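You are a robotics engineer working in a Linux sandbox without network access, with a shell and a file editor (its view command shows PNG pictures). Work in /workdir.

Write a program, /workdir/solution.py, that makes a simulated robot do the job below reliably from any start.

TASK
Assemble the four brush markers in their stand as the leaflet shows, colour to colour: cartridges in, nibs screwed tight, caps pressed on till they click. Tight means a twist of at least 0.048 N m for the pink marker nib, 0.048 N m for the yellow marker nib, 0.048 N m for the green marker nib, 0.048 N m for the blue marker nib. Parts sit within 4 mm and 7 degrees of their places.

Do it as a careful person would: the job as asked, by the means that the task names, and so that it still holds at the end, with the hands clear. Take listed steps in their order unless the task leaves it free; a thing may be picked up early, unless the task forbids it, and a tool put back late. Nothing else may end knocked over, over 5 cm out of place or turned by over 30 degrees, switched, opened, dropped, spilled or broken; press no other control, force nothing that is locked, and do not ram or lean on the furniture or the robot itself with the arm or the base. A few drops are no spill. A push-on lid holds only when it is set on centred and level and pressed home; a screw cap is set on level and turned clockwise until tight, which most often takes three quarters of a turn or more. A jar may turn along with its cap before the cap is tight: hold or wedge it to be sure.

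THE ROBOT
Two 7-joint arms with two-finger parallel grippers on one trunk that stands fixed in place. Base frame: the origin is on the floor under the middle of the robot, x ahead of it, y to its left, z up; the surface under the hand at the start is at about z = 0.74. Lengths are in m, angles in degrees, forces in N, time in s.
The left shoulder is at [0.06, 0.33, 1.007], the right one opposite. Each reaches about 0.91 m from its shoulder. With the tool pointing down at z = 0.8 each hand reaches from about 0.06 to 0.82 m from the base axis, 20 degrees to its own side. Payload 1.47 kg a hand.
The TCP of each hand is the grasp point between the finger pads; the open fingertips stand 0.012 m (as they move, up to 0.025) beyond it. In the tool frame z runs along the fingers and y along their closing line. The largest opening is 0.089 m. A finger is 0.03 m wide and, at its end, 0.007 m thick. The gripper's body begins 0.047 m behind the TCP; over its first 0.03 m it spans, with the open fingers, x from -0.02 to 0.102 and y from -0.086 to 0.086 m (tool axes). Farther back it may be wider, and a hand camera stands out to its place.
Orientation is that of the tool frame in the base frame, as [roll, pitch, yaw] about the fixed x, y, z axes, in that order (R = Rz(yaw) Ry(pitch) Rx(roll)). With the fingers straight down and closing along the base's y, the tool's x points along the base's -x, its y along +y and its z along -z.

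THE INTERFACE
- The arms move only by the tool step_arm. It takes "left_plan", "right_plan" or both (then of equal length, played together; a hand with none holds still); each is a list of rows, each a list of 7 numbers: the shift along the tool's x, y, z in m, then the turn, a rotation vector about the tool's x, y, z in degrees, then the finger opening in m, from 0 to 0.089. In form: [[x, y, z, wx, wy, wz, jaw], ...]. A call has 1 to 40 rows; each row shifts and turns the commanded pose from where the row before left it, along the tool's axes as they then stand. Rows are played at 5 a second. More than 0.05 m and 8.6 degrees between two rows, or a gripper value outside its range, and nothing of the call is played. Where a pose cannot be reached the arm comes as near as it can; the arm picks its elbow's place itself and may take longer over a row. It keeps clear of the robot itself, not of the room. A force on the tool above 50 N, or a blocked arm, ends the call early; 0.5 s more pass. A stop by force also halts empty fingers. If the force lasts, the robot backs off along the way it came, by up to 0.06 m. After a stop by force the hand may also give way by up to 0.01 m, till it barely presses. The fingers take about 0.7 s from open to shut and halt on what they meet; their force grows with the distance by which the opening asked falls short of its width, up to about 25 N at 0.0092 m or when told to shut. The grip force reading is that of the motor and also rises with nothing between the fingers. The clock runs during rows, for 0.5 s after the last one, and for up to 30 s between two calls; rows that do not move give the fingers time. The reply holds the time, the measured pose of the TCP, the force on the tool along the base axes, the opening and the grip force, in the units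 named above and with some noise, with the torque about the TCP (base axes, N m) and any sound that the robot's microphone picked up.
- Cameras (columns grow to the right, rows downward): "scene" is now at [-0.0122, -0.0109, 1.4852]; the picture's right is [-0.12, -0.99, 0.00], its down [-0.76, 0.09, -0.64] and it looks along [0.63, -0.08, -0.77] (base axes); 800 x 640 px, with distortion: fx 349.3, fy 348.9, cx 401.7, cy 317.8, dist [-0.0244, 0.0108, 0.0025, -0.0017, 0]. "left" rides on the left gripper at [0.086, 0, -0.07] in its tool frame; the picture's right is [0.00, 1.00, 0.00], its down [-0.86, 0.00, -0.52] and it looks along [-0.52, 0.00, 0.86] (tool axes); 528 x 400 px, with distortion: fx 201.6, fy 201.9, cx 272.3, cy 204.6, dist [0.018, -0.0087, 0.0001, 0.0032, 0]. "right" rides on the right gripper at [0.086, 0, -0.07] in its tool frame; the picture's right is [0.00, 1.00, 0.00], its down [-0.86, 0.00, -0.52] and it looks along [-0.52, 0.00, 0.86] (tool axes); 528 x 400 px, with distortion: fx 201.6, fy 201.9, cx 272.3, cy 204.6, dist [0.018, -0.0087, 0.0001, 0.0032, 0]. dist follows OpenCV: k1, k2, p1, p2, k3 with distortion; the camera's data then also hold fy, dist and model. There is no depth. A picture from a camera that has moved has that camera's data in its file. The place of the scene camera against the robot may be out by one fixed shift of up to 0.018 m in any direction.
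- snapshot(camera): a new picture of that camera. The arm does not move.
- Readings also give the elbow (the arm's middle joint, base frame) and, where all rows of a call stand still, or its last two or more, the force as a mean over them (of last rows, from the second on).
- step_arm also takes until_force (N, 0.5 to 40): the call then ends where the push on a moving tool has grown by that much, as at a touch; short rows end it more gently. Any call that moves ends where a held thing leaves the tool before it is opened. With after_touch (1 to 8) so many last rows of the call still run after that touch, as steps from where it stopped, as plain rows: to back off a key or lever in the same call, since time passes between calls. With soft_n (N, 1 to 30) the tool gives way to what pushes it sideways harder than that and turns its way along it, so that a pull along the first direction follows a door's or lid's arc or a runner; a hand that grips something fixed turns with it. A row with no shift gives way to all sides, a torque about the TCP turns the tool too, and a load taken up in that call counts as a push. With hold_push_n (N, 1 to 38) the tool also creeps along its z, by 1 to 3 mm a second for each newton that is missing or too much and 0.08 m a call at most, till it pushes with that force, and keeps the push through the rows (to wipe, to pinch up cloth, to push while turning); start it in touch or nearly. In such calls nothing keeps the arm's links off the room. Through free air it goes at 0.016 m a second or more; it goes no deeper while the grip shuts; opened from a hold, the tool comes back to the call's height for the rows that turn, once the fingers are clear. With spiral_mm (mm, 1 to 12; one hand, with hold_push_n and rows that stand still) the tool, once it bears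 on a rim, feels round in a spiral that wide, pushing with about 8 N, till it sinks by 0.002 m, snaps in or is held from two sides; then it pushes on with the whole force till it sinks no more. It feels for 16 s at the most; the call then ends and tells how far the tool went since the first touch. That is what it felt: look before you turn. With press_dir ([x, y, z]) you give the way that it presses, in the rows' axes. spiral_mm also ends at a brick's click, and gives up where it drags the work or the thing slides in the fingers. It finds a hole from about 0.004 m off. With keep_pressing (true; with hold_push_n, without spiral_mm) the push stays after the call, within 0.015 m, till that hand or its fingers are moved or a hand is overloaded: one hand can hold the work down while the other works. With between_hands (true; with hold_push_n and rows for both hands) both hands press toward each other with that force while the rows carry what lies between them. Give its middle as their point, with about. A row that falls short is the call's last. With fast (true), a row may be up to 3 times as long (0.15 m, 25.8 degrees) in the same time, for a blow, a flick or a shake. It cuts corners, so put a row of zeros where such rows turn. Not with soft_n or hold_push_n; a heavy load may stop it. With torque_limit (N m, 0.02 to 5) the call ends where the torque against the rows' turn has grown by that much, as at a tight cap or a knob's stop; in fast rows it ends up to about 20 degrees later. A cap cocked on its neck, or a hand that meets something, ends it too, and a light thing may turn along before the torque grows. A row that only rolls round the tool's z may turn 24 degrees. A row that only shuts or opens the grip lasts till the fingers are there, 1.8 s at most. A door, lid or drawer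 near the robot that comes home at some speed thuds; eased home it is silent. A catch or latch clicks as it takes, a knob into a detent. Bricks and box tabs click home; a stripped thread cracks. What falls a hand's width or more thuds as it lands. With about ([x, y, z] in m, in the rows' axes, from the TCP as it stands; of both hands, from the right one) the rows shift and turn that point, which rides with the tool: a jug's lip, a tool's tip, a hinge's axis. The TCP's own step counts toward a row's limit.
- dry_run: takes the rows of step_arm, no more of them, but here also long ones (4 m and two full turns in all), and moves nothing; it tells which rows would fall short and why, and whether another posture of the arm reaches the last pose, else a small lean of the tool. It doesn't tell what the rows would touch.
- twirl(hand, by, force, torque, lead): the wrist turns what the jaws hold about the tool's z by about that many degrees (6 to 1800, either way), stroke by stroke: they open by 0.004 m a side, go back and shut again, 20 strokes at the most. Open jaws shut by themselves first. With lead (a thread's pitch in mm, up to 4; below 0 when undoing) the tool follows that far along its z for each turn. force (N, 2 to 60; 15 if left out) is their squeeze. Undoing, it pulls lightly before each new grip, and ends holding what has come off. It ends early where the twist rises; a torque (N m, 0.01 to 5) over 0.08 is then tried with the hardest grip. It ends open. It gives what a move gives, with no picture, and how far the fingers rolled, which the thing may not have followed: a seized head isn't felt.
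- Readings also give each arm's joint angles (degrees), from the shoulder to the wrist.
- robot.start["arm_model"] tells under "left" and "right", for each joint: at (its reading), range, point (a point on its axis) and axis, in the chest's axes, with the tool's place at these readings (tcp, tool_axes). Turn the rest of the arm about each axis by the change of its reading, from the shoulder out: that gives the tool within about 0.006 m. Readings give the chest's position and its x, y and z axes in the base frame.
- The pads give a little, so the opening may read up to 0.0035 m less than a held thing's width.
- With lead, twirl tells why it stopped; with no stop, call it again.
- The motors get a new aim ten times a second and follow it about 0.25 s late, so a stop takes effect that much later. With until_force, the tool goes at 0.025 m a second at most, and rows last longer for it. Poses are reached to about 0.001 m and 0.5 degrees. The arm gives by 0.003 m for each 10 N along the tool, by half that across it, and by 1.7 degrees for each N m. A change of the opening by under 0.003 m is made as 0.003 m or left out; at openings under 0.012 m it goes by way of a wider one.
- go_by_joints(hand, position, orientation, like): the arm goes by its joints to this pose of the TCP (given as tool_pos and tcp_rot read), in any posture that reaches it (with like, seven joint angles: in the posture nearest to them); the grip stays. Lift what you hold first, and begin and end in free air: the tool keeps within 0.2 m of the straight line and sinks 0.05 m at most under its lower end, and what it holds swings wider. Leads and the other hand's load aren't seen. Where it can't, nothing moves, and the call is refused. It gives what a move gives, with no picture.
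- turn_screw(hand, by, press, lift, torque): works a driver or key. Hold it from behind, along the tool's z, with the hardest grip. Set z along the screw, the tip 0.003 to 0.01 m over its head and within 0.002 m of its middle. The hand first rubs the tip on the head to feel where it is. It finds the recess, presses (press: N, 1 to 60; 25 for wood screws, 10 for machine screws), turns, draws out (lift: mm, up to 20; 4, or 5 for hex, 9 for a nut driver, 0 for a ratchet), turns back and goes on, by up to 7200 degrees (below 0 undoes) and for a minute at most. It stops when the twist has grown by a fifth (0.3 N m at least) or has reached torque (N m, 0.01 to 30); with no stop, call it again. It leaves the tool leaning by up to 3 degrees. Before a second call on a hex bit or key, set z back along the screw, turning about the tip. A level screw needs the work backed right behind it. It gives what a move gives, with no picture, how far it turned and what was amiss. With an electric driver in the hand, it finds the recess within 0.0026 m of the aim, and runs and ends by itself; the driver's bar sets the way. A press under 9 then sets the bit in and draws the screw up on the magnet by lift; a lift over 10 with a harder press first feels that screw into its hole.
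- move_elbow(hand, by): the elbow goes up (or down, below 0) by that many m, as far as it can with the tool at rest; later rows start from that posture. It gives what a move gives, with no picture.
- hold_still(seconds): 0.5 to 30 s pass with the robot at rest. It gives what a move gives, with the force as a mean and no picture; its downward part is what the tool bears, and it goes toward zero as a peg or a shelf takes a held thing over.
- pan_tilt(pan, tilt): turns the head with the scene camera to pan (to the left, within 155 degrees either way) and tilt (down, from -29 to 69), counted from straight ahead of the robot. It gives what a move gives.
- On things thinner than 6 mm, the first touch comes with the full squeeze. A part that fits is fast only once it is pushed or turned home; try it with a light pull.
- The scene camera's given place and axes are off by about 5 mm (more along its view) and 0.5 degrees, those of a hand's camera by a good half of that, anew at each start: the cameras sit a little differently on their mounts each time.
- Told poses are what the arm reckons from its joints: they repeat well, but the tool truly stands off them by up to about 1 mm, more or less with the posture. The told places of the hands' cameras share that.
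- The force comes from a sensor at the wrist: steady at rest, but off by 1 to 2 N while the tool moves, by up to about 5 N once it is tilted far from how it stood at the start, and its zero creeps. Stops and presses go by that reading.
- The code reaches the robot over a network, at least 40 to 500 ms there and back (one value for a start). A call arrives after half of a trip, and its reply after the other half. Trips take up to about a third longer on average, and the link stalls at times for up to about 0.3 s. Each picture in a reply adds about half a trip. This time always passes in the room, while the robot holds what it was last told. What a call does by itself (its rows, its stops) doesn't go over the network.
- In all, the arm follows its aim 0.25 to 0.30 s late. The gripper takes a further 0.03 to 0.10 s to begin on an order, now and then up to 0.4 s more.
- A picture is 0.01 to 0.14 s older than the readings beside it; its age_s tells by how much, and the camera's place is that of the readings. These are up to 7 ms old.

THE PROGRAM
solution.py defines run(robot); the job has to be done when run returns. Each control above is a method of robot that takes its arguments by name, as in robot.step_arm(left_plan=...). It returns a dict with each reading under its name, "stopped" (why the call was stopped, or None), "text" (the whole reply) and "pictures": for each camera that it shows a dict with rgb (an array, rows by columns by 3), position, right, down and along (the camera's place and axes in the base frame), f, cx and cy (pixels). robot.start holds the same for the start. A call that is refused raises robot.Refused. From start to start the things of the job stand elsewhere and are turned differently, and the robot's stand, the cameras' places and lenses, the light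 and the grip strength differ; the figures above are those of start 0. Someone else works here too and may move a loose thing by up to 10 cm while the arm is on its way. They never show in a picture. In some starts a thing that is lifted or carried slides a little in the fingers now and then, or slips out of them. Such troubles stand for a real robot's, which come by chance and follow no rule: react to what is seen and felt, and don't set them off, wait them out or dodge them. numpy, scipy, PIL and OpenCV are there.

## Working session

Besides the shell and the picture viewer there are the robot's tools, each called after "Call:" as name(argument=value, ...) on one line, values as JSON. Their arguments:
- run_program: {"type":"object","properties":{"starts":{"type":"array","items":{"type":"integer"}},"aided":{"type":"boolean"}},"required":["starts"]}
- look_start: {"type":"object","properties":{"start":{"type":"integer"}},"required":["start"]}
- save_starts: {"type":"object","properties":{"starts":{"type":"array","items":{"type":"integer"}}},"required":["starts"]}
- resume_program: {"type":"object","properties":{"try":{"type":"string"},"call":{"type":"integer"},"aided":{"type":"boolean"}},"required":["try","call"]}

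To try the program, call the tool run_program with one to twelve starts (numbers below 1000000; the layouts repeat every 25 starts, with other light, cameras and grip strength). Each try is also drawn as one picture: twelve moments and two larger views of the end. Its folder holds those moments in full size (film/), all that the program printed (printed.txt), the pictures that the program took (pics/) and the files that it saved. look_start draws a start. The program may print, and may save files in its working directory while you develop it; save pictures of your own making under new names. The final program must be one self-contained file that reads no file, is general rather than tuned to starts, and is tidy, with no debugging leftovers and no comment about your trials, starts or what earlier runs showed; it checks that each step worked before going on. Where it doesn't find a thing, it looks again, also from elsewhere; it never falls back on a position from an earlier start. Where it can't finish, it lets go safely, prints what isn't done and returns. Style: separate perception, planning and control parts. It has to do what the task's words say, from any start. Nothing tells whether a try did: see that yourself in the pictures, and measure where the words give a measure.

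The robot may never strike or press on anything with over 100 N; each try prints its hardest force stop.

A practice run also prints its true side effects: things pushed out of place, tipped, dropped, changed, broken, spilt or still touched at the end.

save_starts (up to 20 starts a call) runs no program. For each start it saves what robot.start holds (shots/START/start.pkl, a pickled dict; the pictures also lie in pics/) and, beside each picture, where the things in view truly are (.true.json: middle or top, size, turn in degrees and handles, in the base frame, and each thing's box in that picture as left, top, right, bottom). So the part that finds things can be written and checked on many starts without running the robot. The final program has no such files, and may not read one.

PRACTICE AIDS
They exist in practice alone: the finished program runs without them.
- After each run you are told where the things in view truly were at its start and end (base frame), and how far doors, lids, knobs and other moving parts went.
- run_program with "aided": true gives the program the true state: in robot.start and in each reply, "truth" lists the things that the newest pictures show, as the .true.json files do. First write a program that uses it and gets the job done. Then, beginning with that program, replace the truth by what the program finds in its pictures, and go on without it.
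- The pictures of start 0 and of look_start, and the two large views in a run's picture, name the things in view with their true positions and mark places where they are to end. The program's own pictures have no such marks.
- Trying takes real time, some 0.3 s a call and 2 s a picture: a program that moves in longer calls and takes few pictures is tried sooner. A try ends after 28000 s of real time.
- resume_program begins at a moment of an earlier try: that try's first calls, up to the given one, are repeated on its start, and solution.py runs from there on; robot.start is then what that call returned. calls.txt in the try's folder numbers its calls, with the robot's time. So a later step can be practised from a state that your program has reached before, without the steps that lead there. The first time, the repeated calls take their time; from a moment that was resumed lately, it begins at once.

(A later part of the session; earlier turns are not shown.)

```bash
cd /workdir; for s in 301 305 313 316 317 303; do echo "=== $s"; grep -E "FAULTS|INJECT|PRINT" runs/026_start$s/log.txt | cut -c1-190 | awk '{ if (n++ < 45) print }'; done
```

```text
=== 301
FAULTS [('barrel in the stand', 'yellow', 'drop'), ('cartridge in', 'green', 'drop'), ('nib set on', 'yellow', 'aim'), ('cap set on', 'yellow', 'abort')]
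INJECT barrel in the stand yellow drop
PRINT Setback at 'barrel in the stand', yellow: the yellow barrel slipped out of the fingers.
PRINT Not made out in the stand: pink.
PRINT Setback at 'barrel in the stand', yellow: the yellow barrel was not found.
PRINT Not made out in the stand: pink.
PRINT Setback at 'barrel in the stand', yellow: the yellow barrel was not found.
PRINT Not made out in the stand: pink.
PRINT Setback at 'barrel in the stand', yellow: the yellow barrel was not found.
PRINT Not made out in the stand: pink.
PRINT Setback at 'barrel in the stand', yellow: the yellow barrel was not found.
PRINT Not made out in the stand: pink.
PRINT Setback at 'barrel in the stand', yellow: the yellow barrel was not found.
PRINT Not made out in the stand: pink.
INJECT cartridge in green drop
PRINT Setback at 'cartridge in', green: the green cartridge slipped out of the fingers.
PRINT Setback at 'cartridge in', green: the green cartridge was not found.
PRINT Not made out in the stand: yellow.
PRINT Setback at 'cartridge in', green: the green cartridge was not found.
PRINT Not made out in the stand: yellow.
PRINT Setback at 'cartridge in', green: the green cartridge was not found.
PRINT Not made out in the stand: yellow.
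PRINT Setback at 'cartridge in', green: the green cartridge was not found.
PRINT Not made out in the stand: yellow.
PRINT Setback at 'cartridge in', green: the green cartridge was not found.
PRINT Not made out in the stand: yellow.
PRINT Not made out in the stand: yellow.
PRINT Setback at 'nib screwed tight', pink: the fingers met something beside the pink marker.
PRINT Not made out in the stand: yellow.
PRINT Setback at 'nib screwed tight', pink: the fingers met something beside the pink marker.
PRINT Not made out in the stand: yellow.
PRINT Setback at 'nib screwed tight', pink: the fingers met something beside the pink marker.
PRINT Not made out in the stand: yellow.
PRINT Not done: pink: nib screwed tight; pink: cap set on; pink: cap pressed home; yellow: barrel in the stand; yellow: cartridge in; yellow: nib set on; yellow: nib screwed tight; yellow: c
=== 305
FAULTS [('barrel in the stand', 'yellow', 'drop'), ('cartridge in', 'blue', 'abort'), ('nib set on', 'green', 'drop'), ('cap set on', 'blue', 'drop')]
INJECT barrel in the stand yellow drop
PRINT Setback at 'barrel in the stand', yellow: the yellow barrel slipped out of the fingers.
PRINT The yellow marker looks 1 steps done, not 0.
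PRINT Looking again, as injected.
INJECT cartridge in blue abort
PRINT Setback at 'cartridge in', blue: injected.
INJECT nib set on green drop
PRINT Setback at 'nib set on', green: the green nib slipped out of the fingers.
PRINT Setback at 'nib set on', green: there is no way to take the green nib.
PRINT Setback at 'nib set on', green: there is no way to take the green nib.
PRINT Setback at 'nib set on', green: there is no way to take the green nib.
PRINT Setback at 'nib set on', green: there is no way to take the green nib.
PRINT Setback at 'nib set on', green: there is no way to take the green nib.
INJECT cap set on blue drop
PRINT Setback at 'cap set on', blue: the blue cap slipped out of the fingers.
PRINT Setback at 'cap set on', blue: there is no way to take the blue cap.
PRINT Setback at 'cap set on', blue: there is no way to take the blue cap.
PRINT Setback at 'cap set on', blue: there is no way to take the blue cap.
PRINT Setback at 'cap set on', blue: there is no way to take the blue cap.
PRINT Setback at 'cap set on', blue: there is no way to take the blue cap.
PRINT Not done: green: nib set on; green: nib screwed tight; green: cap set on; green: cap pressed home; blue: cap set on; blue: cap pressed home
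=== 313
FAULTS [('barrel in the stand', 'yellow', 'drop'), ('cartridge in', 'yellow', 'abort'), ('nib set on', 'pink', 'abort'), ('cap set on', 'blue', 'abort'), ('nib screwed tight', 'yellow', 'abo
INJECT barrel in the stand yellow drop
PRINT Setback at 'barrel in the stand', yellow: the yellow barrel slipped out of the fingers.
PRINT Setback at 'barrel in the stand', yellow: the yellow barrel was not found.
PRINT Setback at 'barrel in the stand', yellow: the yellow barrel was not found.
PRINT Setback at 'barrel in the stand', yellow: the yellow barrel was not found.
PRINT Setback at 'barrel in the stand', yellow: the yellow barrel was not found.
PRINT Setback at 'barrel in the stand', yellow: the yellow barrel was not found.
PRINT Looking again, as injected.
INJECT nib set on pink abort
PRINT Setback at 'nib set on', pink: injected.
PRINT Looking again, as injected.
INJECT cap set on blue abort
PRINT Setback at 'cap set on', blue: injected.
PRINT Not done: yellow: barrel in the stand; yellow: cartridge in; yellow: nib set on; yellow: nib screwed tight; yellow: cap set on; yellow: cap pressed home
=== 316
FAULTS [('barrel in the stand', 'yellow', 'abort'), ('cartridge in', 'green', 'drop'), ('nib set on', 'pink', 'drop'), ('cap set on', 'green', 'nopress')]
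PRINT Looking again, as injected.
INJECT barrel in the stand yellow abort
PRINT Setback at 'barrel in the stand', yellow: injected.
INJECT cartridge in green drop
PRINT Setback at 'cartridge in', green: the green cartridge slipped out of the fingers.
PRINT Setback at 'cartridge in', green: the green cartridge was not found.
PRINT Setback at 'cartridge in', green: the green cartridge was not found.
PRINT Setback at 'cartridge in', green: the green cartridge was not found.
PRINT Setback at 'cartridge in', green: the green cartridge was not found.
PRINT Setback at 'cartridge in', green: the green cartridge was not found.
INJECT nib set on pink drop
PRINT Setback at 'nib set on', pink: the pink nib slipped out of the fingers.
PRINT Setback at 'nib set on', pink: the fingers met something above the pink nib.
PRINT Setback at 'nib screwed tight', yellow: there is no way to hold the yellow marker.
PRINT Setback at 'nib screwed tight', yellow: the fingers met something beside the yellow marker.
PRINT Setback at 'nib screwed tight', yellow: the fingers met something beside the yellow marker.
PRINT Setback at 'nib screwed tight', yellow: the fingers met something beside the yellow marker.
PRINT Setback at 'nib screwed tight', yellow: the fingers met something beside the yellow marker.
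PRINT Setback at 'nib screwed tight', yellow: the fingers met something beside the yellow marker.
PRINT Not done: yellow: nib screwed tight; yellow: cap set on; yellow: cap pressed home; green: cartridge in; green: nib set on; green: nib screwed tight; green: cap set on; green: cap press
=== 317
FAULTS [('barrel in the stand', 'blue', 'drop'), ('cartridge in', 'pink', 'drop'), ('nib set on', 'green', 'abort'), ('cap set on', 'yellow', 'drop'), ('nib screwed tight', 'blue', 'abort')]
INJECT barrel in the stand blue drop
PRINT Setback at 'barrel in the stand', blue: the blue barrel slipped out of the fingers.
INJECT cartridge in pink drop
PRINT Setback at 'cartridge in', pink: the pink cartridge slipped out of the fingers.
PRINT Setback at 'cartridge in', pink: there is no way to take the pink cartridge.
PRINT Setback at 'cartridge in', pink: there is no way to take the pink cartridge.
PRINT Setback at 'cartridge in', pink: there is no way to take the pink cartridge.
PRINT Setback at 'cartridge in', pink: there is no way to take the pink cartridge.
PRINT Setback at 'cartridge in', pink: there is no way to take the pink cartridge.
PRINT Setback at 'nib set on', green: the green nib has slid in the fingers.
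PRINT Looking again, as injected.
INJECT nib set on green abort
PRINT Setback at 'nib set on', green: injected.
INJECT nib screwed tight blue abort
PRINT Setback at 'nib screwed tight', blue: injected.
INJECT cap set on yellow drop
PRINT Setback at 'cap set on', yellow: the yellow cap slipped out of the fingers.
PRINT Setback at 'cap set on', green: no free way for the right arm.
PRINT Not done: pink: cartridge in; pink: nib set on; pink: nib screwed tight; pink: cap set on; pink: cap pressed home
=== 303
FAULTS [('barrel in the stand', 'green', 'drop'), ('cartridge in', 'yellow', 'drop'), ('nib set on', 'green', 'drop'), ('cap set on', 'yellow', 'nopress')]
INJECT barrel in the stand green drop
PRINT Setback at 'barrel in the stand', green: the green barrel slipped out of the fingers.
PRINT Setback at 'cartridge in', yellow: the yellow cartridge slipped out of the fingers.
INJECT cartridge in yellow drop
PRINT Setback at 'cartridge in', yellow: the yellow cartridge slipped out of the fingers.
PRINT The yellow marker looks 2 steps done, not 1.
INJECT nib set on green drop
PRINT Setback at 'nib set on', green: the green nib slipped out of the fingers.
INJECT cap set on yellow nopress
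PRINT All four markers are assembled.
```

```bash
cd /workdir; sed -n 310,475p src/20_perception.py
```

```text
            inner = [centres + k * radii * across[:, None] for k in (-0.65, 0, 0.65)]
            outer = [centres + k * (radii + 3 * MM) * across[:, None] for k in (-1, 1)]
            for end, sign in ((0, -1), (kind.length, 1)):
                face = middles + (end - kind.length / 2) * axes
                beyond = face + sign * along * (kind.radius_at(end) * end_on + 3 * MM)
                outer += [beyond[:, None]] * 3
            for row, points in enumerate((inner, outer)):
                pixels = np.rint(view.project(np.hstack(points))).astype(int)
                columns, rows = np.moveaxis(np.clip(pixels, 0, np.array(view.clear.shape[::-1]) - 1), -1, 0)
                in_picture = (pixels[..., 0] == columns) & (pixels[..., 1] == rows)
                seen = (view.clear > view.fixed[self.colour])[rows, columns] & in_picture
                sums[row] += (paint(view, self.colour)[rows, columns] * seen).sum(axis=1), seen.sum(axis=1)
        least_seen = 1.6 * len(stations) * min(len(views), 2)
        return sums[0, 0] / np.maximum(sums[0, 1], least_seen), sums[1, 0] / np.maximum(sums[1, 1], 1)


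def slices_of(part, sunk=0.0):
    """The part cut at its band, with its two end faces: the corners and the first and last station of each slice."""
    kind, pose = part.kind, make_pose(part.foot, frame(part.axis, part.axis[[1, 2, 0]] * [1, -1, 1] + 1e-3))
    cuts = np.unique(np.clip([*kind.sections[:, :2].ravel(), *kind.bands.ravel()], sunk, None))
    for low, high in zip([cuts[0], *cuts], [*cuts, cuts[-1]]):
        corners = np.vstack([circle(kind.radius_at(low + 1e-6), low), circle(kind.radius_at(high - 1e-6), high)])
        yield transform(pose, corners), low, high


def part_mask(view, part, margin):
    return hull_mask(view, [corners for corners, _, _ in slices_of(part)], margin)


@dataclass(eq=False)
class Sighting:
    part: Part
    gain: float         # the pixels that it explains, less those that it calls for in vain
    quality: float      # up to 1: the share of it that has its colour, less that of its surroundings
    seen: float         # the share of it that is in view


def drawing(view, part, slices):
    """The part as a view would show it: the corner of a window, and in it where the part is, where it has
    its colour, and how surely that shows; seen at a grazing angle the plastic mirrors the room instead."""
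    level, hulls = (view.origin - part.foot) @ part.axis, []
    for corners, low, high in sorted(slices, key=lambda piece: -abs((piece[1] + piece[2]) / 2 - level)):
        coloured = float(part.kind.is_coloured((low + high) / 2))
        facing = np.linalg.norm(np.cross(unit(view.origin - part.at(low)), part.axis)) if high > low else 1.0
        sure = coloured * np.clip((facing - 0.35) / 0.4, 0.15, 1)
        hulls.append((view.project(corners), (255, 255 * coloured, 255 * sure)))
    every = np.vstack([pixels for pixels, _ in hulls])
    corner, size = np.floor(every.min(axis=0)) - 5, np.int32(np.ptp(every, axis=0)) + 12
    canvas = np.zeros((3 * size[1], 3 * size[0], 3), np.uint8)
    for pixels, values in hulls:
        cv2.fillConvexPoly(canvas, cv2.convexHull(np.int32((pixels - corner) * 24 + 8)), values, shift=3)
    return corner, np.moveaxis(cv2.resize(canvas, tuple(size), interpolation=cv2.INTER_AREA) / 255, -1, 0)


def compare(views, part, sunk=0.0):
    """Draw the part as each view would show it, and compare that with the pictures."""
    slices, sums = list(slices_of(part, sunk)), np.zeros(9)
    for view in views:
        corner, (covered, coloured, sure) = drawing(view, part, slices)
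        window = np.float32([[1, 0, -corner[0]], [0, 1, -corner[1]]])
        images = (paint(view, part.colour), view.clear, view.fixed[part.colour], view.chroma[0])
        own, seen, fixed, red = (cv2.warpAffine(image, window, covered.shape[::-1], flags=cv2.INTER_NEAREST)
                                 for image in images)
        gap = cv2.distanceTransform(np.uint8(covered < 0.5), cv2.DIST_L2, 3)
        around = seen * (gap > 2) * (gap < 4.5)
        core = cv2.distanceTransform(np.uint8(coloured > 0.5), cv2.DIST_L2, 3) > 1.5
        lacking = sure * seen * (1 - own) * (1 - fixed)
        copper_ring = (part.kind is CAP) * (covered - coloured) * seen * (1 - own) * np.clip((red - 0.05) / 0.1, 0, 1)
        sums += [x.sum() for x in (coloured, coloured * seen, sure * seen, coloured * seen * own, copper_ring,
                                   lacking, lacking * core, around, around * own)]
    area, shown, due, agreed, copper_ring, lacking, lacking_inside, around, spilt = sums
    quality = agreed / max(agreed + 1.5 * lacking_inside, 0.45 * due, 1) - spilt / max(around, 1)
    return Sighting(part, agreed + copper_ring - lacking, quality, shown / max(area, 1))


def measure_part(views, guess, spread, sunk=0.0, reaches=(5, 3, 2, 2)):
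    """Refine a part's pose. The spread's z is along the part and, for one that lies, its x is upward."""
    axes = frame(guess.axis, UP + np.array([1e-3, 0, 0]))
    fit = fit_outline(views, PartBody(guess.kind, guess.colour, sunk), make_pose(guess.middle, axes), spread, reaches)
    middle, axis = fit.pose[:3, 3], fit.pose[:3, 2]
    return compare(views, replace(guess, foot=middle - axis * guess.kind.length / 2, axis=axis), sunk)


def sunk_length(kind, axis):
    return SOCKET_DEPTH if kind in (BARREL, CARTRIDGE) and axis[2] > 0.9 else 0.0


def guesses(views, view, pixels, kind, colour):
    """The poses, lying or standing, that best explain a patch of pixels in a view."""
    pixels = pixels[np.linspace(0, len(pixels) - 1, min(len(pixels), 70)).astype(int)].astype(float)

    def best_poses(directions, heights, count):
        middles = np.vstack([view.on_plane(pixels, TABLE_Z + height) for height in heights])
        middles, axes = np.repeat(middles, len(directions), axis=0), np.tile(directions, (len(middles), 1))
        inside, outside = PartBody(kind, colour, sunk_length(kind, axes[0])).agreement(views, middles, axes)
        score = inside - 0.7 * outside
        for _ in range(count):
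            best = np.argmax(score)
            if score[best] > 0.4:
                yield Part(kind, colour, middles[best] - axes[best] * kind.length / 2, axes[best])
            score[(axes @ axes[best] > 0.7) & (np.linalg.norm(middles - middles[best], axis=1) < 20 * MM)] = 0

    yield from best_poses(heading(np.arange(0, 360, 15)), LYING_LEVELS + kind.radius, 2)
    for axis in (UP,) if kind is CARTRIDGE else (UP, -UP):
        standing = [part for level in STANDING_LEVELS for part in best_poses(axis[None], [level + kind.length / 2], 1)]
        yield from sorted(standing, key=lambda part: -compare(views, part, sunk_length(kind, axis)).gain)[:2]


def overlap(a, b):
    """Whether two parts would have to share the same space."""
    points = a.at(np.linspace(0.15, 0.85, 7) * a.kind.length)
    return min(solid.distance(points).min() for solid in b.solids()) < 0


def settle_guess(views, guess):
    """The best sighting near a guess. A cap is also tried end for end, and shifted by the width of its ring."""
    def measured(part, reaches):
        spread = [6, 6, 6, 12, 2, 1] if part.is_lying else [6, 6, 6, 0.3, 0.3, 1]
        return measure_part(views, part, spread, sunk_length(part.kind, part.axis), reaches)

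    first = measured(guess, (6, 4, 3, 2))
    if guess.kind is not CAP or first.quality < 0.6:
        return first
    part = first.part
    sight = unit(part.middle - np.mean([view.origin for view in views], axis=0))
    variants = [way.moved(sight * depth + part.axis * shift) for way in (part, part.reversed())
                for shift in np.arange(-6, 7, 2) * MM for depth in np.arange(-10, 11, 5) * MM]
    best = max(variants, key=lambda variant: compare(views, variant).gain)
    return max(first, measured(best, (2, 1.5, 1.5)), key=lambda sighting: sighting.gain)


def unexplained(view, colour, parts, least=0.5, margin=5):
    """The pixels of a colour that none of the parts accounts for."""
    mask = (paint(view, colour) > least) & (view.clear > 0)
    for part in parts:
        if part.colour == colour:
            mask &= ~part_mask(view, part, margin)
    return mask


def find_parts(views, colour, kinds, is_plausible):
    """The loose parts of a colour that two or more views show, one of each kind at most."""
    sightings = []
    for view in views:
        patches = unexplained(view, colour, [s.part for s in sightings if s.quality > 0.9], margin=2)
        for pixels in blobs(cv2.morphologyEx(np.uint8(patches), cv2.MORPH_CLOSE, np.ones((5, 5), np.uint8)), 50):
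            if is_plausible(view.on_plane(pixels.mean(axis=0), TABLE_Z + 20 * MM)[0]):
                sightings += [settle_guess(views, guess) for kind in kinds
                              for guess in guesses(views, view, pixels, kind, colour)]
    chosen = []
    for sighting in sorted(sightings, key=lambda s: -s.gain):
        part = sighting.part
        highest_ground = STAND_TOP + 20 * MM if part.is_lying else SOCKET_BOARD_TOP
        rests = TABLE_Z - 5 * MM < part.lowest < highest_ground + 5 * MM
        clashes = any(o.part.kind is part.kind or overlap(o.part, part) or overlap(part, o.part) for o in chosen)
        if sighting.quality > 0.78 and sighting.seen > 0.8 and rests and not clashes:
            chosen.append(sighting)
    return chosen


# --- The table from the head's camera ----------------------------------------

SURFACE_REDNESS = {"table": (-0.24, -0.075), "pale": (-0.075, 0.08), "wood": (0.05, 0.4)}
CELL = 4 * MM
WORK_AREA = np.array([[0.2, -0.8], [1.1, 0.8]])
```

```bash
cd /workdir; cat src/30_planning.py
```

```text
# =============================================================================
# Planning
# =============================================================================

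FAR = 0.04               # clearances are not measured beyond this
AMPLE_CLEARANCE = 0.035  # routes keep this much room where they can
TRAVEL_CLEARANCE = 0.015
LINK_SLACK = 0.01        # the links keep this much more room than the hand
BASELINE = 0.08          # between the two views of a look
RELEASE_GAP = 9 * MM     # the fingers open by this much to let go
LEG = 40                 # degrees of a joint in one move; the robot does not take longer ways straight
ELBOW_FOLD = 158         # folded farther, the arm comes too near to itself


class Chain:
    """Kinematics of one arm; every method works on many postures at once."""

    SEEDS = np.array([[0, 10, 0, 80, 0, 40, 0], [0, 30, 0, 110, 0, -40, 0],
                      [-20, 30, 30, 120, -110, 85, 0], [20, 30, -30, 120, 110, 85, 0],
                      [20, 30, 30, 120, -110, 85, 0], [-20, 30, -30, 120, 110, 85, 0]], float)

    def __init__(self, start, hand):
        model = start["arm_model"][hand]
        chest = make_pose(start["chest position"], np.array(start["chest axes"]).T)
        self.zero, self.range = np.array(model["at"]), np.array(model["range"])
        self.range[3, 1] = min(self.range[3, 1], ELBOW_FOLD)
        self.points = transform(chest, np.array(model["point"]))
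        self.axes = unit(np.array(model["axis"]) @ chest[:3, :3].T)
        tool_axes = np.array(model["tool_axes"])
        self.tool = chest @ make_pose(model["tcp"], frame(tool_axes[2], tool_axes[0]))
        self.skews = np.cross(np.eye(3), self.axes[:, None])
        self.shoulder = self.points[0]

    def forward(self, q):
        """The tool's pose, and a point on the axis of each joint with that axis."""
        angles = np.radians(np.atleast_2d(q) - self.zero)[:, :, None, None]
        turns = np.eye(3) + np.sin(angles) * self.skews + (1 - np.cos(angles)) * (self.skews @ self.skews)
        axes, offset = np.broadcast_to(np.eye(3), (len(turns), 3, 3)), 0.0
        points, directions = [], []
        for i in range(7):
            points.append(axes @ self.points[i] + offset)
            directions.append(axes @ self.axes[i])
            axes = axes @ turns[:, i]
            offset = points[i] - axes @ self.points[i]
        return make_pose(offset, axes) @ self.tool, np.stack(points, 1), np.stack(directions, 1)

    def refine(self, poses, q):
        """Postures near q that reach the poses, and whether they do.

        Six joints set the TCP and the direction of the fingers; the last one then sets the roll.
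        """
        q = np.array(np.broadcast_to(q, (len(poses), 7)), float)
        low, high = self.range[:, 0] + 4, self.range[:, 1] - 4
        active = np.arange(len(q))
        for _ in range(40):
            tool, points, axes = self.forward(q[active])
            goal = poses[active]
            error = np.concatenate([goal[:, :3, 3] - tool[:, :3, 3],
                                    0.2 * (goal[:, :3, 2] - tool[:, :3, 2])], axis=1)
            off = np.linalg.norm(error, axis=1) > 0.2 * MM
            active = active[off]
            if not len(active):
                break
            tool, points, axes = tool[off], points[off, :6], axes[off, :6]
            jacobian = np.concatenate([np.cross(axes, tool[:, None, :3, 3] - points),
                                       0.2 * np.cross(axes, tool[:, None, :3, 2])], axis=2)
            normal = jacobian @ jacobian.transpose(0, 2, 1) + 2e-4 * np.eye(6)
            step = np.degrees(np.linalg.solve(normal, jacobian @ error[off, :, None])[..., 0])
            step *= np.minimum(1, 20 / (np.abs(step).max(axis=1, keepdims=True) + 1e-9))
            q[active, :6] = np.clip(q[active, :6] + step, low[:6], high[:6])
        tool, _, axes = self.forward(q)
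        have, want = tool[:, :3, 0], poses[:, :3, 0]
        roll = np.degrees(np.arctan2(dot(np.cross(have, want), axes[:, 6]), dot(have, want)))
        q[:, 6] = (q[:, 6] + roll + 180) % 360 - 180
        reached = (q[:, 6] > low[6]) & (q[:, 6] < high[6])
        reached[active] = False
        return q, reached

    def postures(self, poses, current):
        """Postures from several seeds that reach the poses, with the index of the pose of each."""
        seeds = np.tile(np.vstack([self.SEEDS, current]), (len(poses), 1, 1))
        wrists = poses[:, :3, 3] - 0.25 * poses[:, :3, 2] - self.shoulder
        seeds[:, :-1, 0] += azimuth_of(wrists)[:, None] * self.axes[0, 2]
        index = np.repeat(np.arange(len(poses)), seeds.shape[1])
        q, reached = self.refine(poses[index], seeds.reshape(-1, 7))
        return q[reached], index[reached]

    def strain(self, q):
        """How unhandy postures are: near a joint's limit, stretched out or with the elbow low."""
        room = np.minimum(q - self.range[:, 0], self.range[:, 1] - q)
        _, points, _ = self.forward(q)
        stretch = np.linalg.norm(points[:, 4] - self.shoulder, axis=1)
        return (np.sum(np.clip(1 - room / 20, 0, 1) ** 2, axis=1) * 3 + np.clip((stretch - 0.60) / 0.03, 0, None) ** 2
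                + np.clip((self.shoulder[2] + 0.1 - points[:, 3, 2]) / 0.1, 0, None) ** 2)

    def links(self, q):
        """The tool's pose, and balls that cover the arm up to the hand: their centres and radii."""
        tool, points, axes = self.forward(q)
        shoulder, upper, elbow, wrist, flange = (points[:, i] for i in (0, 2, 3, 4, 6))
        bend = wrist + axes[:, 4] * dot(elbow - wrist, axes[:, 4])[:, None] * 0.75
        housing = flange - 0.1 * tool[:, :3, 2]
        spans = [(shoulder, upper, 0.075), (elbow, bend, 0.07), (bend, wrist, 0.055), (housing, flange, 0.047)]
        centres = [a + (b - a) * k for a, b, _ in spans for k in (0, 0.25, 0.5, 0.75, 1)] + [wrist]
        radii = [radius for _, _, radius in spans for _ in range(5)] + [0.065]
        return tool, np.stack(centres, axis=1), np.array(radii)

    def solids(self, q, jaw):
        tool, centres, radii = self.links(q)
        return [Ball(c, r) for c, r in zip(centres[0], radii)] + [b.placed(tool[0]) for b in hand_boxes(jaw)]


def clearance(solids, points, radii=0.0):
    """For each set of points (n, m, 3), the least distance of balls round them from the solids."""
    flat = points.reshape(-1, 3)
    radii = np.broadcast_to(radii, points.shape[:-1]).ravel()
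    least = np.full(len(flat), FAR)
    low, high, reach = flat.min(axis=0), flat.max(axis=0), radii.max() + FAR
    squares = dot(flat, flat)
    for solid in solids:
        centre, limit = solid.centre, solid.bound + reach
        if np.linalg.norm(centre - np.clip(centre, low, high)) < limit:
            near = np.flatnonzero(squares - 2 * flat @ centre < limit ** 2 - centre @ centre)
            least[near] = np.minimum(least[near], solid.distance(flat[near]) - radii[near])
    return least.reshape(points.shape[:-1]).min(axis=-1)


@functools.lru_cache(maxsize=64)
def hand_points(jaw, fine):
    """Points on the hand's surface; fine ones lie close enough to miss no stud or nib tip."""
    boxes = hand_boxes(jaw)
    spacings = [4 * MM] * 2 + [6 * MM] * 2 + [9 * MM] * 4 + [16 * MM] * 2 + [22 * MM] * 4
    return np.vstack([box.skin(spacing if fine else 28 * MM) for box, spacing in zip(boxes, spacings)])


def hand_clearance(solids, poses, jaw, fine=True):
    return clearance(solids, transform(poses, hand_points(round(jaw, 3), fine)))


def sweep_clearance(solids, starts, ends, jaw):
    """The hand's clearance on straight ways along which it does not turn."""
    ways = ends[:, :3, 3] - starts[:, :3, 3]
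    shares = np.linspace(0, 1, int(np.linalg.norm(ways, axis=1).max() / (12 * MM)) + 2)
    return np.min([hand_clearance(solids, shifted(starts, share * ways), jaw, fine=False) for share in shares], axis=0)


def load_clearance(solids, poses, load):
    """Clearance of a part that is given in the tool frame."""
    stations = np.linspace(0, load.kind.length, 7)
    return clearance(solids, transform(poses, load.at(stations)), load.kind.radius_at(stations))


def holding(load, part, closings):
    """Tool poses that put a load, given in the tool frame, where a part is, for directions of the closing line."""
    axes = frame(part.axis, closings) @ frame(load.axis, [0, 1, 0]).T
    return make_pose(part.foot - axes @ load.foot, axes)


def holdings(load, part, spacing=10):
    """Such poses all round the part, beginning with a level closing line, in which the fingers don't point up."""
    level = frame(part.axis, np.cross(part.axis, UP) if part.is_lying else [1, 0, 0])
    poses = holding(load, part, heading(np.arange(0, 360, spacing)) @ level.T)
    return poses[poses[:, 2, 2] < 0.05]


def gripped(part, angle, station, overhang):
    """A part in the tool frame: at an angle to the fingers, which reach by the overhang beyond a station of it."""
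    axis = np.array([np.sin(np.radians(angle)), 0, -np.cos(np.radians(angle))])
    return replace(part, foot=UP * (fingertip(part.width) - overhang) - axis * station, axis=axis)


def between_pads(part, tool):
    """A part in the tool frame after the fingers have shut on it and centred it."""
    load = part.placed(np.linalg.inv(tool))
    return replace(load, foot=load.foot * [1, 0, 1], axis=unit(load.axis * [1, 0, 1]))


def contact_length(load):
    x, _, z = load.at(np.arange(MM / 2, load.kind.shank, MM)).T
    depth = fingertip(load.width) - z
    return np.sum((np.abs(x) < PAD_HALF_WIDTH - MM) & (depth > MM) & (depth < PAD_LENGTH - MM)) * MM


def grasps(part, angles):
    """Ways to hold a part by its shank, as (cost, load). The angles are given in order of preference."""
    radius, found = part.kind.radius, []
    overhangs = [(0.52 * radius, 0), (0.38 * radius, 0.7), (0.25 * radius, 1.8)] if part.is_lying else [(9 * MM, 0)]
    for (rank, angle), (overhang, cost) in itertools.product(enumerate(angles), overhangs):
        for station in np.arange(0, part.kind.shank + 8 * MM, 4 * MM):
            load = gripped(part, angle, station, overhang)
            contact = contact_length(load)
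            if contact > 9 * MM:
                off_pad = max(0.0, 12 * MM - station) + max(0.0, station - part.kind.shank + 6 * MM)
                found.append((0.3 * rank + cost + max(0.0, 26 * MM - contact) / (8 * MM) + off_pad / (20 * MM), load))
    return found


def neck_grasps(part):
    """Such ways for a lying part's neck, just beyond its shank. They are good enough to move it aside."""
    station = part.kind.shank + PAD_HALF_WIDTH + 2 * MM
    overhangs = (4.5 * MM, 3 * MM) if part.is_lying and part.kind.handles > 1 else ()
    by_neck = replace(part, handle=1)
    return [(4.0 + rank, gripped(by_neck, 90, station, overhang)) for rank, overhang in enumerate(overhangs)]


def lookouts(poses):
    """From a load that hangs over its place: two poses, drawn back and to either side, that show the place.

    The more the hand is tilted, the more of the place the fingers would hide.
    """
    across, tilted = unit(poses[..., :3, 1] * [1, 1, 0]), 1 - poses[..., 2:3, 2] ** 2
    back = (30 + 60 * tilted) * MM * np.cross(across, UP)
    return [shifted(poses, side * (45 + 25 * tilted) * MM * across + back) for side in (-1, 1)]


def search_offsets(pose, spacing):
    """Level shifts by which to feel for an opening, the likeliest first.

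    The fingers centre a part along their closing line, so it is less sure how it sits across that line.
    """
    closing = unit(pose[:3, 1] * [1, 1, 0])
    grid = np.array(list(itertools.product(range(-2, 3), range(-4, 5)))) * spacing
    doubt = np.linalg.norm(grid / MM / [3, 6], axis=1)
    return grid[np.argsort(doubt, kind="stable")][:np.sum(doubt < 1.01)] @ [closing, np.cross(closing, UP)]


def turned_about(poses, point, angle):
    """Poses turned about the upright line through a point."""
    return make_pose(point, turn(UP * angle)) @ make_pose(-point) @ poses


def tightness(room):
    """The cost of having only so much room round the hand; infinite where it is too little."""
    return np.where(room > 1.5 * MM, 2.5 * np.clip(1 - room / (7 * MM), 0, 1) ** 2, np.inf)


def likely_places(world, kind, colour):
    """Where to look for a part, and whether it may stand there: its known place, then the patches of its colour."""
    def unlikeliness(place):
        wrong_board = world.has_sockets_at(place) != (kind in (BARREL, CARTRIDGE))
        return 0.3 * wrong_board + np.linalg.norm(place - world.last_seen.get((kind, colour), place))

    known = world.loose.get((kind, colour))
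    places = sorted((spot.place for spot in world.spots if spot.colour == colour), key=unlikeliness)
    return ([(known.middle, not known.is_lying)] if known else []) + [(p, world.has_sockets_at(p)) for p in places]


@dataclass(eq=False)
class Reach:
    """A way for the arm to work at a pose: it travels to a posture above it and sinks from there."""
    pose: np.ndarray
    posture: np.ndarray
    rise: float
    above: np.ndarray
    cost: float
    load: Part = None           # what the fingers hold at the pose, in the tool frame
    jaw: float = JAW_OPEN       # their opening as they come down round it
    stroke: float = 0.0         # how far the hand can turn it, either way from the pose


class Planner:
    """Plans for one arm in the world as it is known, with the other arm at rest."""

    def __init__(self, chain, posture, world, other_arm, failed_picks=(), refused=()):
        self.chain, self.posture, self.world = chain, posture, world
        self.failed_picks, self.refused = failed_picks, refused
        self.ground, self.things = world.ground(), world.things() + other_arm
        self.solids = self.ground + self.things

    # --- Postures and routes

    def arm_clearance(self, q, jaw, load=None):
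        tool, centres, radii = self.chain.links(q)
        room = np.minimum(clearance(self.solids, centres[:, 2:], radii[2:]),
                          hand_clearance(self.solids, tool, jaw, fine=False))
        return room if load is None else np.minimum(room, load_clearance(self.solids, tool, load))

    def best_reach(self, poses, costs, rise=0.0, others=(), origin=None):
        """The cheapest way to one of the poses that also reaches it risen, and its like in each of the others."""
        origin = self.posture if origin is None else origin
        usable = np.flatnonzero(np.isfinite(costs))
        if not len(usable):
            return None
        q, index = self.chain.postures(poses[usable], origin)
        if not len(q):
            return None
        index = usable[index]
        strain, room, good = np.zeros(len(q)), np.full(len(q), FAR), np.ones(len(q), bool)
        for goals in (poses, *others, shifted(poses, rise * UP)):
            there, reached = self.chain.refine(goals[index], q)
            way = np.linalg.inv(poses[index]) @ goals[index]
            turned = np.degrees(Rotation.from_matrix(way[:, :3, :3]).magnitude())
            allowed = 12 + 400 * np.linalg.norm(way[:, :3, 3], axis=1) + 1.3 * turned     # degrees for any joint
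            good &= reached & (np.abs(there - q).max(axis=1) < allowed)
            _, centres, radii = self.chain.links(there)
            room = np.minimum(room, clearance(self.solids, centres[:, 2:], radii[2:]))
            strain = np.maximum(strain, self.chain.strain(there))
        total = costs[index] + strain + np.linalg.norm(there - origin, axis=1) / 200
        total += 2 * np.clip(1 - room / 0.025, 0, 1)
        total += sum(10.0 * (np.abs(there - posture).max(axis=1) < 20) for posture in self.refused)
        total[~good | (room < LINK_SLACK)] = np.inf
        best = np.argmin(total)
        return Reach(poses[index[best]], q[best], rise, there[best], total[best]) if np.isfinite(total[best]) else None

    def way_is_free(self, start, end, jaw, load, ends, room):
        """Whether the straight way between two postures leaves so much room, or less near the ends of the route.

        A load also has to keep near the line between those ends.
        """
        steps = int(np.abs(end - start).max() / 2.5) + 2
        q = start + np.linspace(0, 1, steps)[:, None] * (end - start)
        places = self.chain.forward(q)[0][:, :3, 3]
        if load is not None:
            line = (ends[1] - ends[0])[:2]
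            along = np.clip((places - ends[0])[:, :2] @ line / (line @ line + 1e-9), 0, 1)
            if np.linalg.norm((places - ends[0])[:, :2] - np.outer(along, line), axis=1).max() > 0.1:
                return False
        from_ends = np.linalg.norm(places[:, None] - ends, axis=2).min(axis=1)
        needed = np.minimum(room, 3 * MM + 0.3 * from_ends)
        return all(np.all(self.arm_clearance(q[k::3], jaw, load) > needed[k::3]) for k in range(min(3, steps)))

    def route(self, goal, jaw, load=None):
        """Postures that lead to the goal posture by short straight legs, or None."""
        places = self.chain.forward([self.posture, goal])[0][:, :3, 3]

        @functools.cache
        def raised(share, rise, inward):
            """A posture on the way that has the tool over the straight line, raised and drawn in."""
            q = self.posture + share * (goal - self.posture)
            tool = self.chain.forward(q)[0]
            place = places[0] + share * (places[1] - places[0])
            tool[0, :3, 3] = place + rise * UP + inward * unit(self.chain.shoulder - place)
            q_new, reached = self.chain.refine(tool, q)
            return q_new[0] if reached[0] and abs(q_new[0, 6] - q[6]) < 90 else None

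        detours = itertools.product(([0.5], [0.15, 0.85], [0, 0.5, 1], [0, 0.25, 0.5, 0.75, 1]),
                                    (0.03, 0.07, 0.12, 0.18), (0, 0.05, 0.09))
        for room, (shares, *lift) in itertools.product((AMPLE_CLEARANCE, TRAVEL_CLEARANCE), [([],), *detours]):
            stops = [raised(share, *lift) for share in shares]
            ways = list(itertools.pairwise([self.posture, *stops, goal]))
            if all(q is not None for q in stops) and all(self.way_is_free(*w, jaw, load, places, room) for w in ways):
                return [q for a, b in ways for q in np.linspace(a, b, int(np.abs(b - a).max() / LEG) + 2)[1:]]
        return None

    # --- Work

    def park(self, side):
        poses = make_pose([0.33, 0.52 * side, 1.03], leaning(side * np.array([20.0]), np.array([10.0])))
        return self.best_reach(poses, np.zeros(1))

    def look(self, target, distance, slant, azimuth):
        """A reach for the first of two views of a target; the second lies a baseline along the tool's y."""
        grids = np.meshgrid([0, -25, 25, -60, 60, -95, 95], [0, -15, 15, 30], [0, 0.04])
        turns, leans, backs = (grid.ravel() for grid in grids)
        axes = leaning(azimuth + turns, slant + 14 + leans)
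        sights = np.outer(distance + backs, unit([-0.25, 0, 1])) + [0, BASELINE / 2, 0]
        firsts = make_pose(target - np.einsum("nij,nj->ni", axes, CAMERA_POSE[:3, 3] + sights), axes)
        seconds = shifted(firsts, BASELINE * axes[:, :, 1])
        room = sweep_clearance(self.solids, firsts, seconds, JAW_OPEN)
        costs = np.abs(turns) / 40 + np.abs(leans) / 10 + backs / 0.04
        return self.best_reach(firsts, np.where(room > TRAVEL_CLEARANCE + 3 * MM, costs, np.inf), others=[seconds])

    def picking(self, part, load):
        """A reach that brings the open fingers round a loose part so that they take it as that load."""
        poses = holdings(load, part, 15)
        poses = poses[hand_clearance(self.ground, poses, load.width + 12 * MM, fine=False) > 1.2 * MM]
        if not len(poses):
            return None
        jaws = load.width + np.array([14, 10, 7]) * MM
        costs = np.array([tightness(hand_clearance(self.things, poses, jaw))
                          + np.where(hand_clearance(self.ground, poses, jaw) > 1.2 * MM, 0, np.inf) for jaw in jaws])
        rise = 0.07 if part.is_lying else 0.1
        reach = self.best_reach(poses, costs.min(axis=0) + 3 * np.abs(poses[:, 2, 1]) + self.regret(poses), rise)
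        if reach is None:
            return None
        chosen = np.argmin(np.abs(poses - reach.pose).sum(axis=(1, 2)))
        return replace(reach, load=load, jaw=jaws[np.argmin(costs[:, chosen])])

    def regret(self, poses):
        """The cost of poses for being like ones at which a pick has failed."""
        return sum(2.0 * ((np.linalg.norm(poses[:, :3, 3] - failed[:3, 3], axis=1) < 5 * MM)
                          & (np.abs(poses[:, :3, :3] - failed[:3, :3]).max(axis=(1, 2)) < 0.15))
                   for failed in self.failed_picks)

    def release_costs(self, poses, load):
        jaws = load.width + np.array([0, RELEASE_GAP])
        return tightness(np.minimum(*(hand_clearance(self.solids, poses, jaw) for jaw in jaws)))

    def placing(self, load, step, origin=None):
        """A reach that brings a load to where the step ends, from a height at which the hand can look aside."""
        foot = self.world.stand.hole(load.colour) + UP * (step.end - HOLE_DEPTH)
        poses = holdings(load, replace(load, foot=foot, axis=UP))
        poses = poses[dot(poses[:, :3, 2], foot - self.chain.shoulder) > -0.05]
        if not len(poses):
            return None
        rise = max([step.mouth] + [marker.kind.length for marker in self.world.markers()]) + 22 * MM - step.end
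        asides = lookouts(shifted(poses, UP * rise))
        costs = self.release_costs(poses, load)
        costs[sweep_clearance(self.solids, *asides, load.width) < 6 * MM] = np.inf
        reach = self.best_reach(poses, costs, rise, asides, origin)
        return reach and replace(reach, load=load)

    def free_patches(self, kind):
        """Points on level ground, the roomiest first, that are handy for the arm and leave room for a part."""
        world = self.world
        corners = np.vstack([thing.solid().skin(1.0) for thing in (world.stand, *world.boards)])
        low, high = corners.min(axis=0) + 0.04, corners.max(axis=0) - 0.04
        points = np.array([(x, y, world.level_at([x, y, 0])) for x in np.arange(low[0], high[0], 0.02)
                           for y in np.arange(low[1], high[1], 0.02)])
        points = points[np.abs(np.linalg.norm((points - self.chain.shoulder)[:, :2], axis=1) - 0.5) < 0.17]
        rim = circle(kind.length / 2 + 10 * MM, count=8)
        points = points[[all(abs(world.level_at(p) - point[2]) < MM for p in point + rim) for point in points]]
        points = points[points[:, 2] < STUD_BOARD_TOP + MM]
        if not len(points):
            return points
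        return points[np.argsort(-clearance(self.things, points[:, None] + rim + UP * kind.radius), kind="stable")]

    def laying(self, load, origin=None):
        """A reach that lays or stands a load on a free patch of the ground."""
        kind, poses = load.kind, []
        for point in self.free_patches(kind)[:60]:
            lying = [replace(load, foot=point + UP * kind.radius - axis * kind.length / 2, axis=axis)
                     for axis in heading(azimuth_of(point - self.chain.shoulder) + np.array([0, -50, 50, -100, 100]))]
            for part in (*lying, replace(load, foot=point, axis=UP)):
                if clearance(self.things, part.at(np.linspace(0, kind.length, 5))[None], kind.radius)[0] > 12 * MM:
                    poses += list(holdings(load, part, 180 if part.is_lying else 90))
        poses = np.reshape(poses, (-1, 4, 4))
        if len(poses):
            poses = poses[hand_clearance(self.ground, shifted(poses, 3 * MM * UP), load.width, fine=False) > 0][:120]
        if not len(poses):
            return None
        costs = tightness(hand_clearance(self.things, poses, load.width + RELEASE_GAP))
        reach = self.best_reach(poses, costs + 2.0 * (poses[:, 2, :3] @ load.axis > 0.9), 0.07, origin=origin)
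        return reach and replace(reach, load=load)

    def transfer(self, part, ways, putting):
        """The best pick of a part in one of some ways after which putting(load, origin) finds a way on; or None."""
        best, least = None, np.inf
        for cost, load in sorted(ways, key=lambda way: way[0]):
            if cost + 1.5 >= least:
                break
            pick = self.picking(part, load)
            put = pick and cost + pick.cost < least and putting(load, pick.above)
            if put and cost + pick.cost + put.cost < least:
                least = cost + pick.cost + put.cost
                best = replace(pick, cost=least)
        return best

    def fetching(self, part, step):
        angles = (82, 74, 88, 66, 58, 50) if part.is_lying else (10, 20, 0, 70, 30, 60, 40, 50)
        return self.transfer(part, grasps(part, angles), lambda load, origin: self.placing(load, step, origin))

    def clearing(self, part):
        """The best pick of a part that is only to be laid down elsewhere."""
        angles = (90, 105, 75, 120, 60, 135, 45) if part.is_lying else (45, 55) if part.tilt < 90 else (135, 125)
        return self.transfer(part, grasps(part, angles) + neck_grasps(part), self.laying)

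    def steadying(self, marker):
        """A reach that takes a marker's barrel from the side, just above the stand."""
        options = []
        for cost, angle in enumerate((85, 78)):
            load = gripped(marker, angle, 45 * MM, 7 * MM)
            poses = holdings(load, marker)
            poses = poses[dot(poses[:, :3, 2], marker.foot - self.chain.shoulder) > 0]
            jaw = 2 * marker.kind.radius + 14 * MM
            reach = self.best_reach(poses, cost + tightness(hand_clearance(self.solids, poses, jaw)), 0.125)
            options += [replace(reach, load=load, jaw=jaw)] if reach else []
        return min(options, key=lambda reach: reach.cost, default=None)

    def screwing(self, nib):
        """A reach that takes a nib from above in the middle of a stroke; the hand leans where it must."""
        best, jaw = None, 2 * NIB.radius + RELEASE_GAP
        ways = itertools.product((0, 12, 24, 36), (72, 48, 30))
        for cost, angle, stroke in sorted((angle / 12 + (72 - stroke) / 20, angle, stroke) for angle, stroke in ways):
            if best and best.cost < cost + 1:
                break
            load = gripped(nib, angle, 14 * MM + PAD_HALF_WIDTH * np.sin(np.radians(angle)), 9 * MM)
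            poses = holdings(load, nib, 6)
            room = hand_clearance(self.solids, shifted(poses, -5.5 * MM * UP), jaw)
            room = ndimage.minimum_filter1d(room, stroke // 3 + 1, mode="wrap")[::3]
            ends = [turned_about(poses[::3], nib.foot, side * stroke) for side in (-1, 1)]
            reach = self.best_reach(poses[::3], cost + tightness(room), 0.075, ends)
            if reach and (best is None or reach.cost < best.cost):
                best = replace(reach, load=load, jaw=jaw, stroke=stroke)
        return best

    def pressing(self, marker):
        """A reach that sets the shut fingertips on top of a marker; the hand leans where it must."""
        top = marker.at(marker.kind.length)
        tilts, azimuths = (grid.ravel() for grid in np.meshgrid([0, 8, 16, 24], np.arange(0, 360, 20)))
        axes = leaning(azimuths, tilts)
        poses = make_pose(top - axes[:, :, 2] * fingertip(0.0) + UP * np.sin(np.radians(tilts))[:, None] * 9 * MM, axes)
        room = hand_clearance(self.solids, shifted(poses, 8 * MM * UP), 0.0)
        reach = self.best_reach(poses, tilts / 4 + tightness(room), 0.05)
        return reach and replace(reach, jaw=0.0)
```

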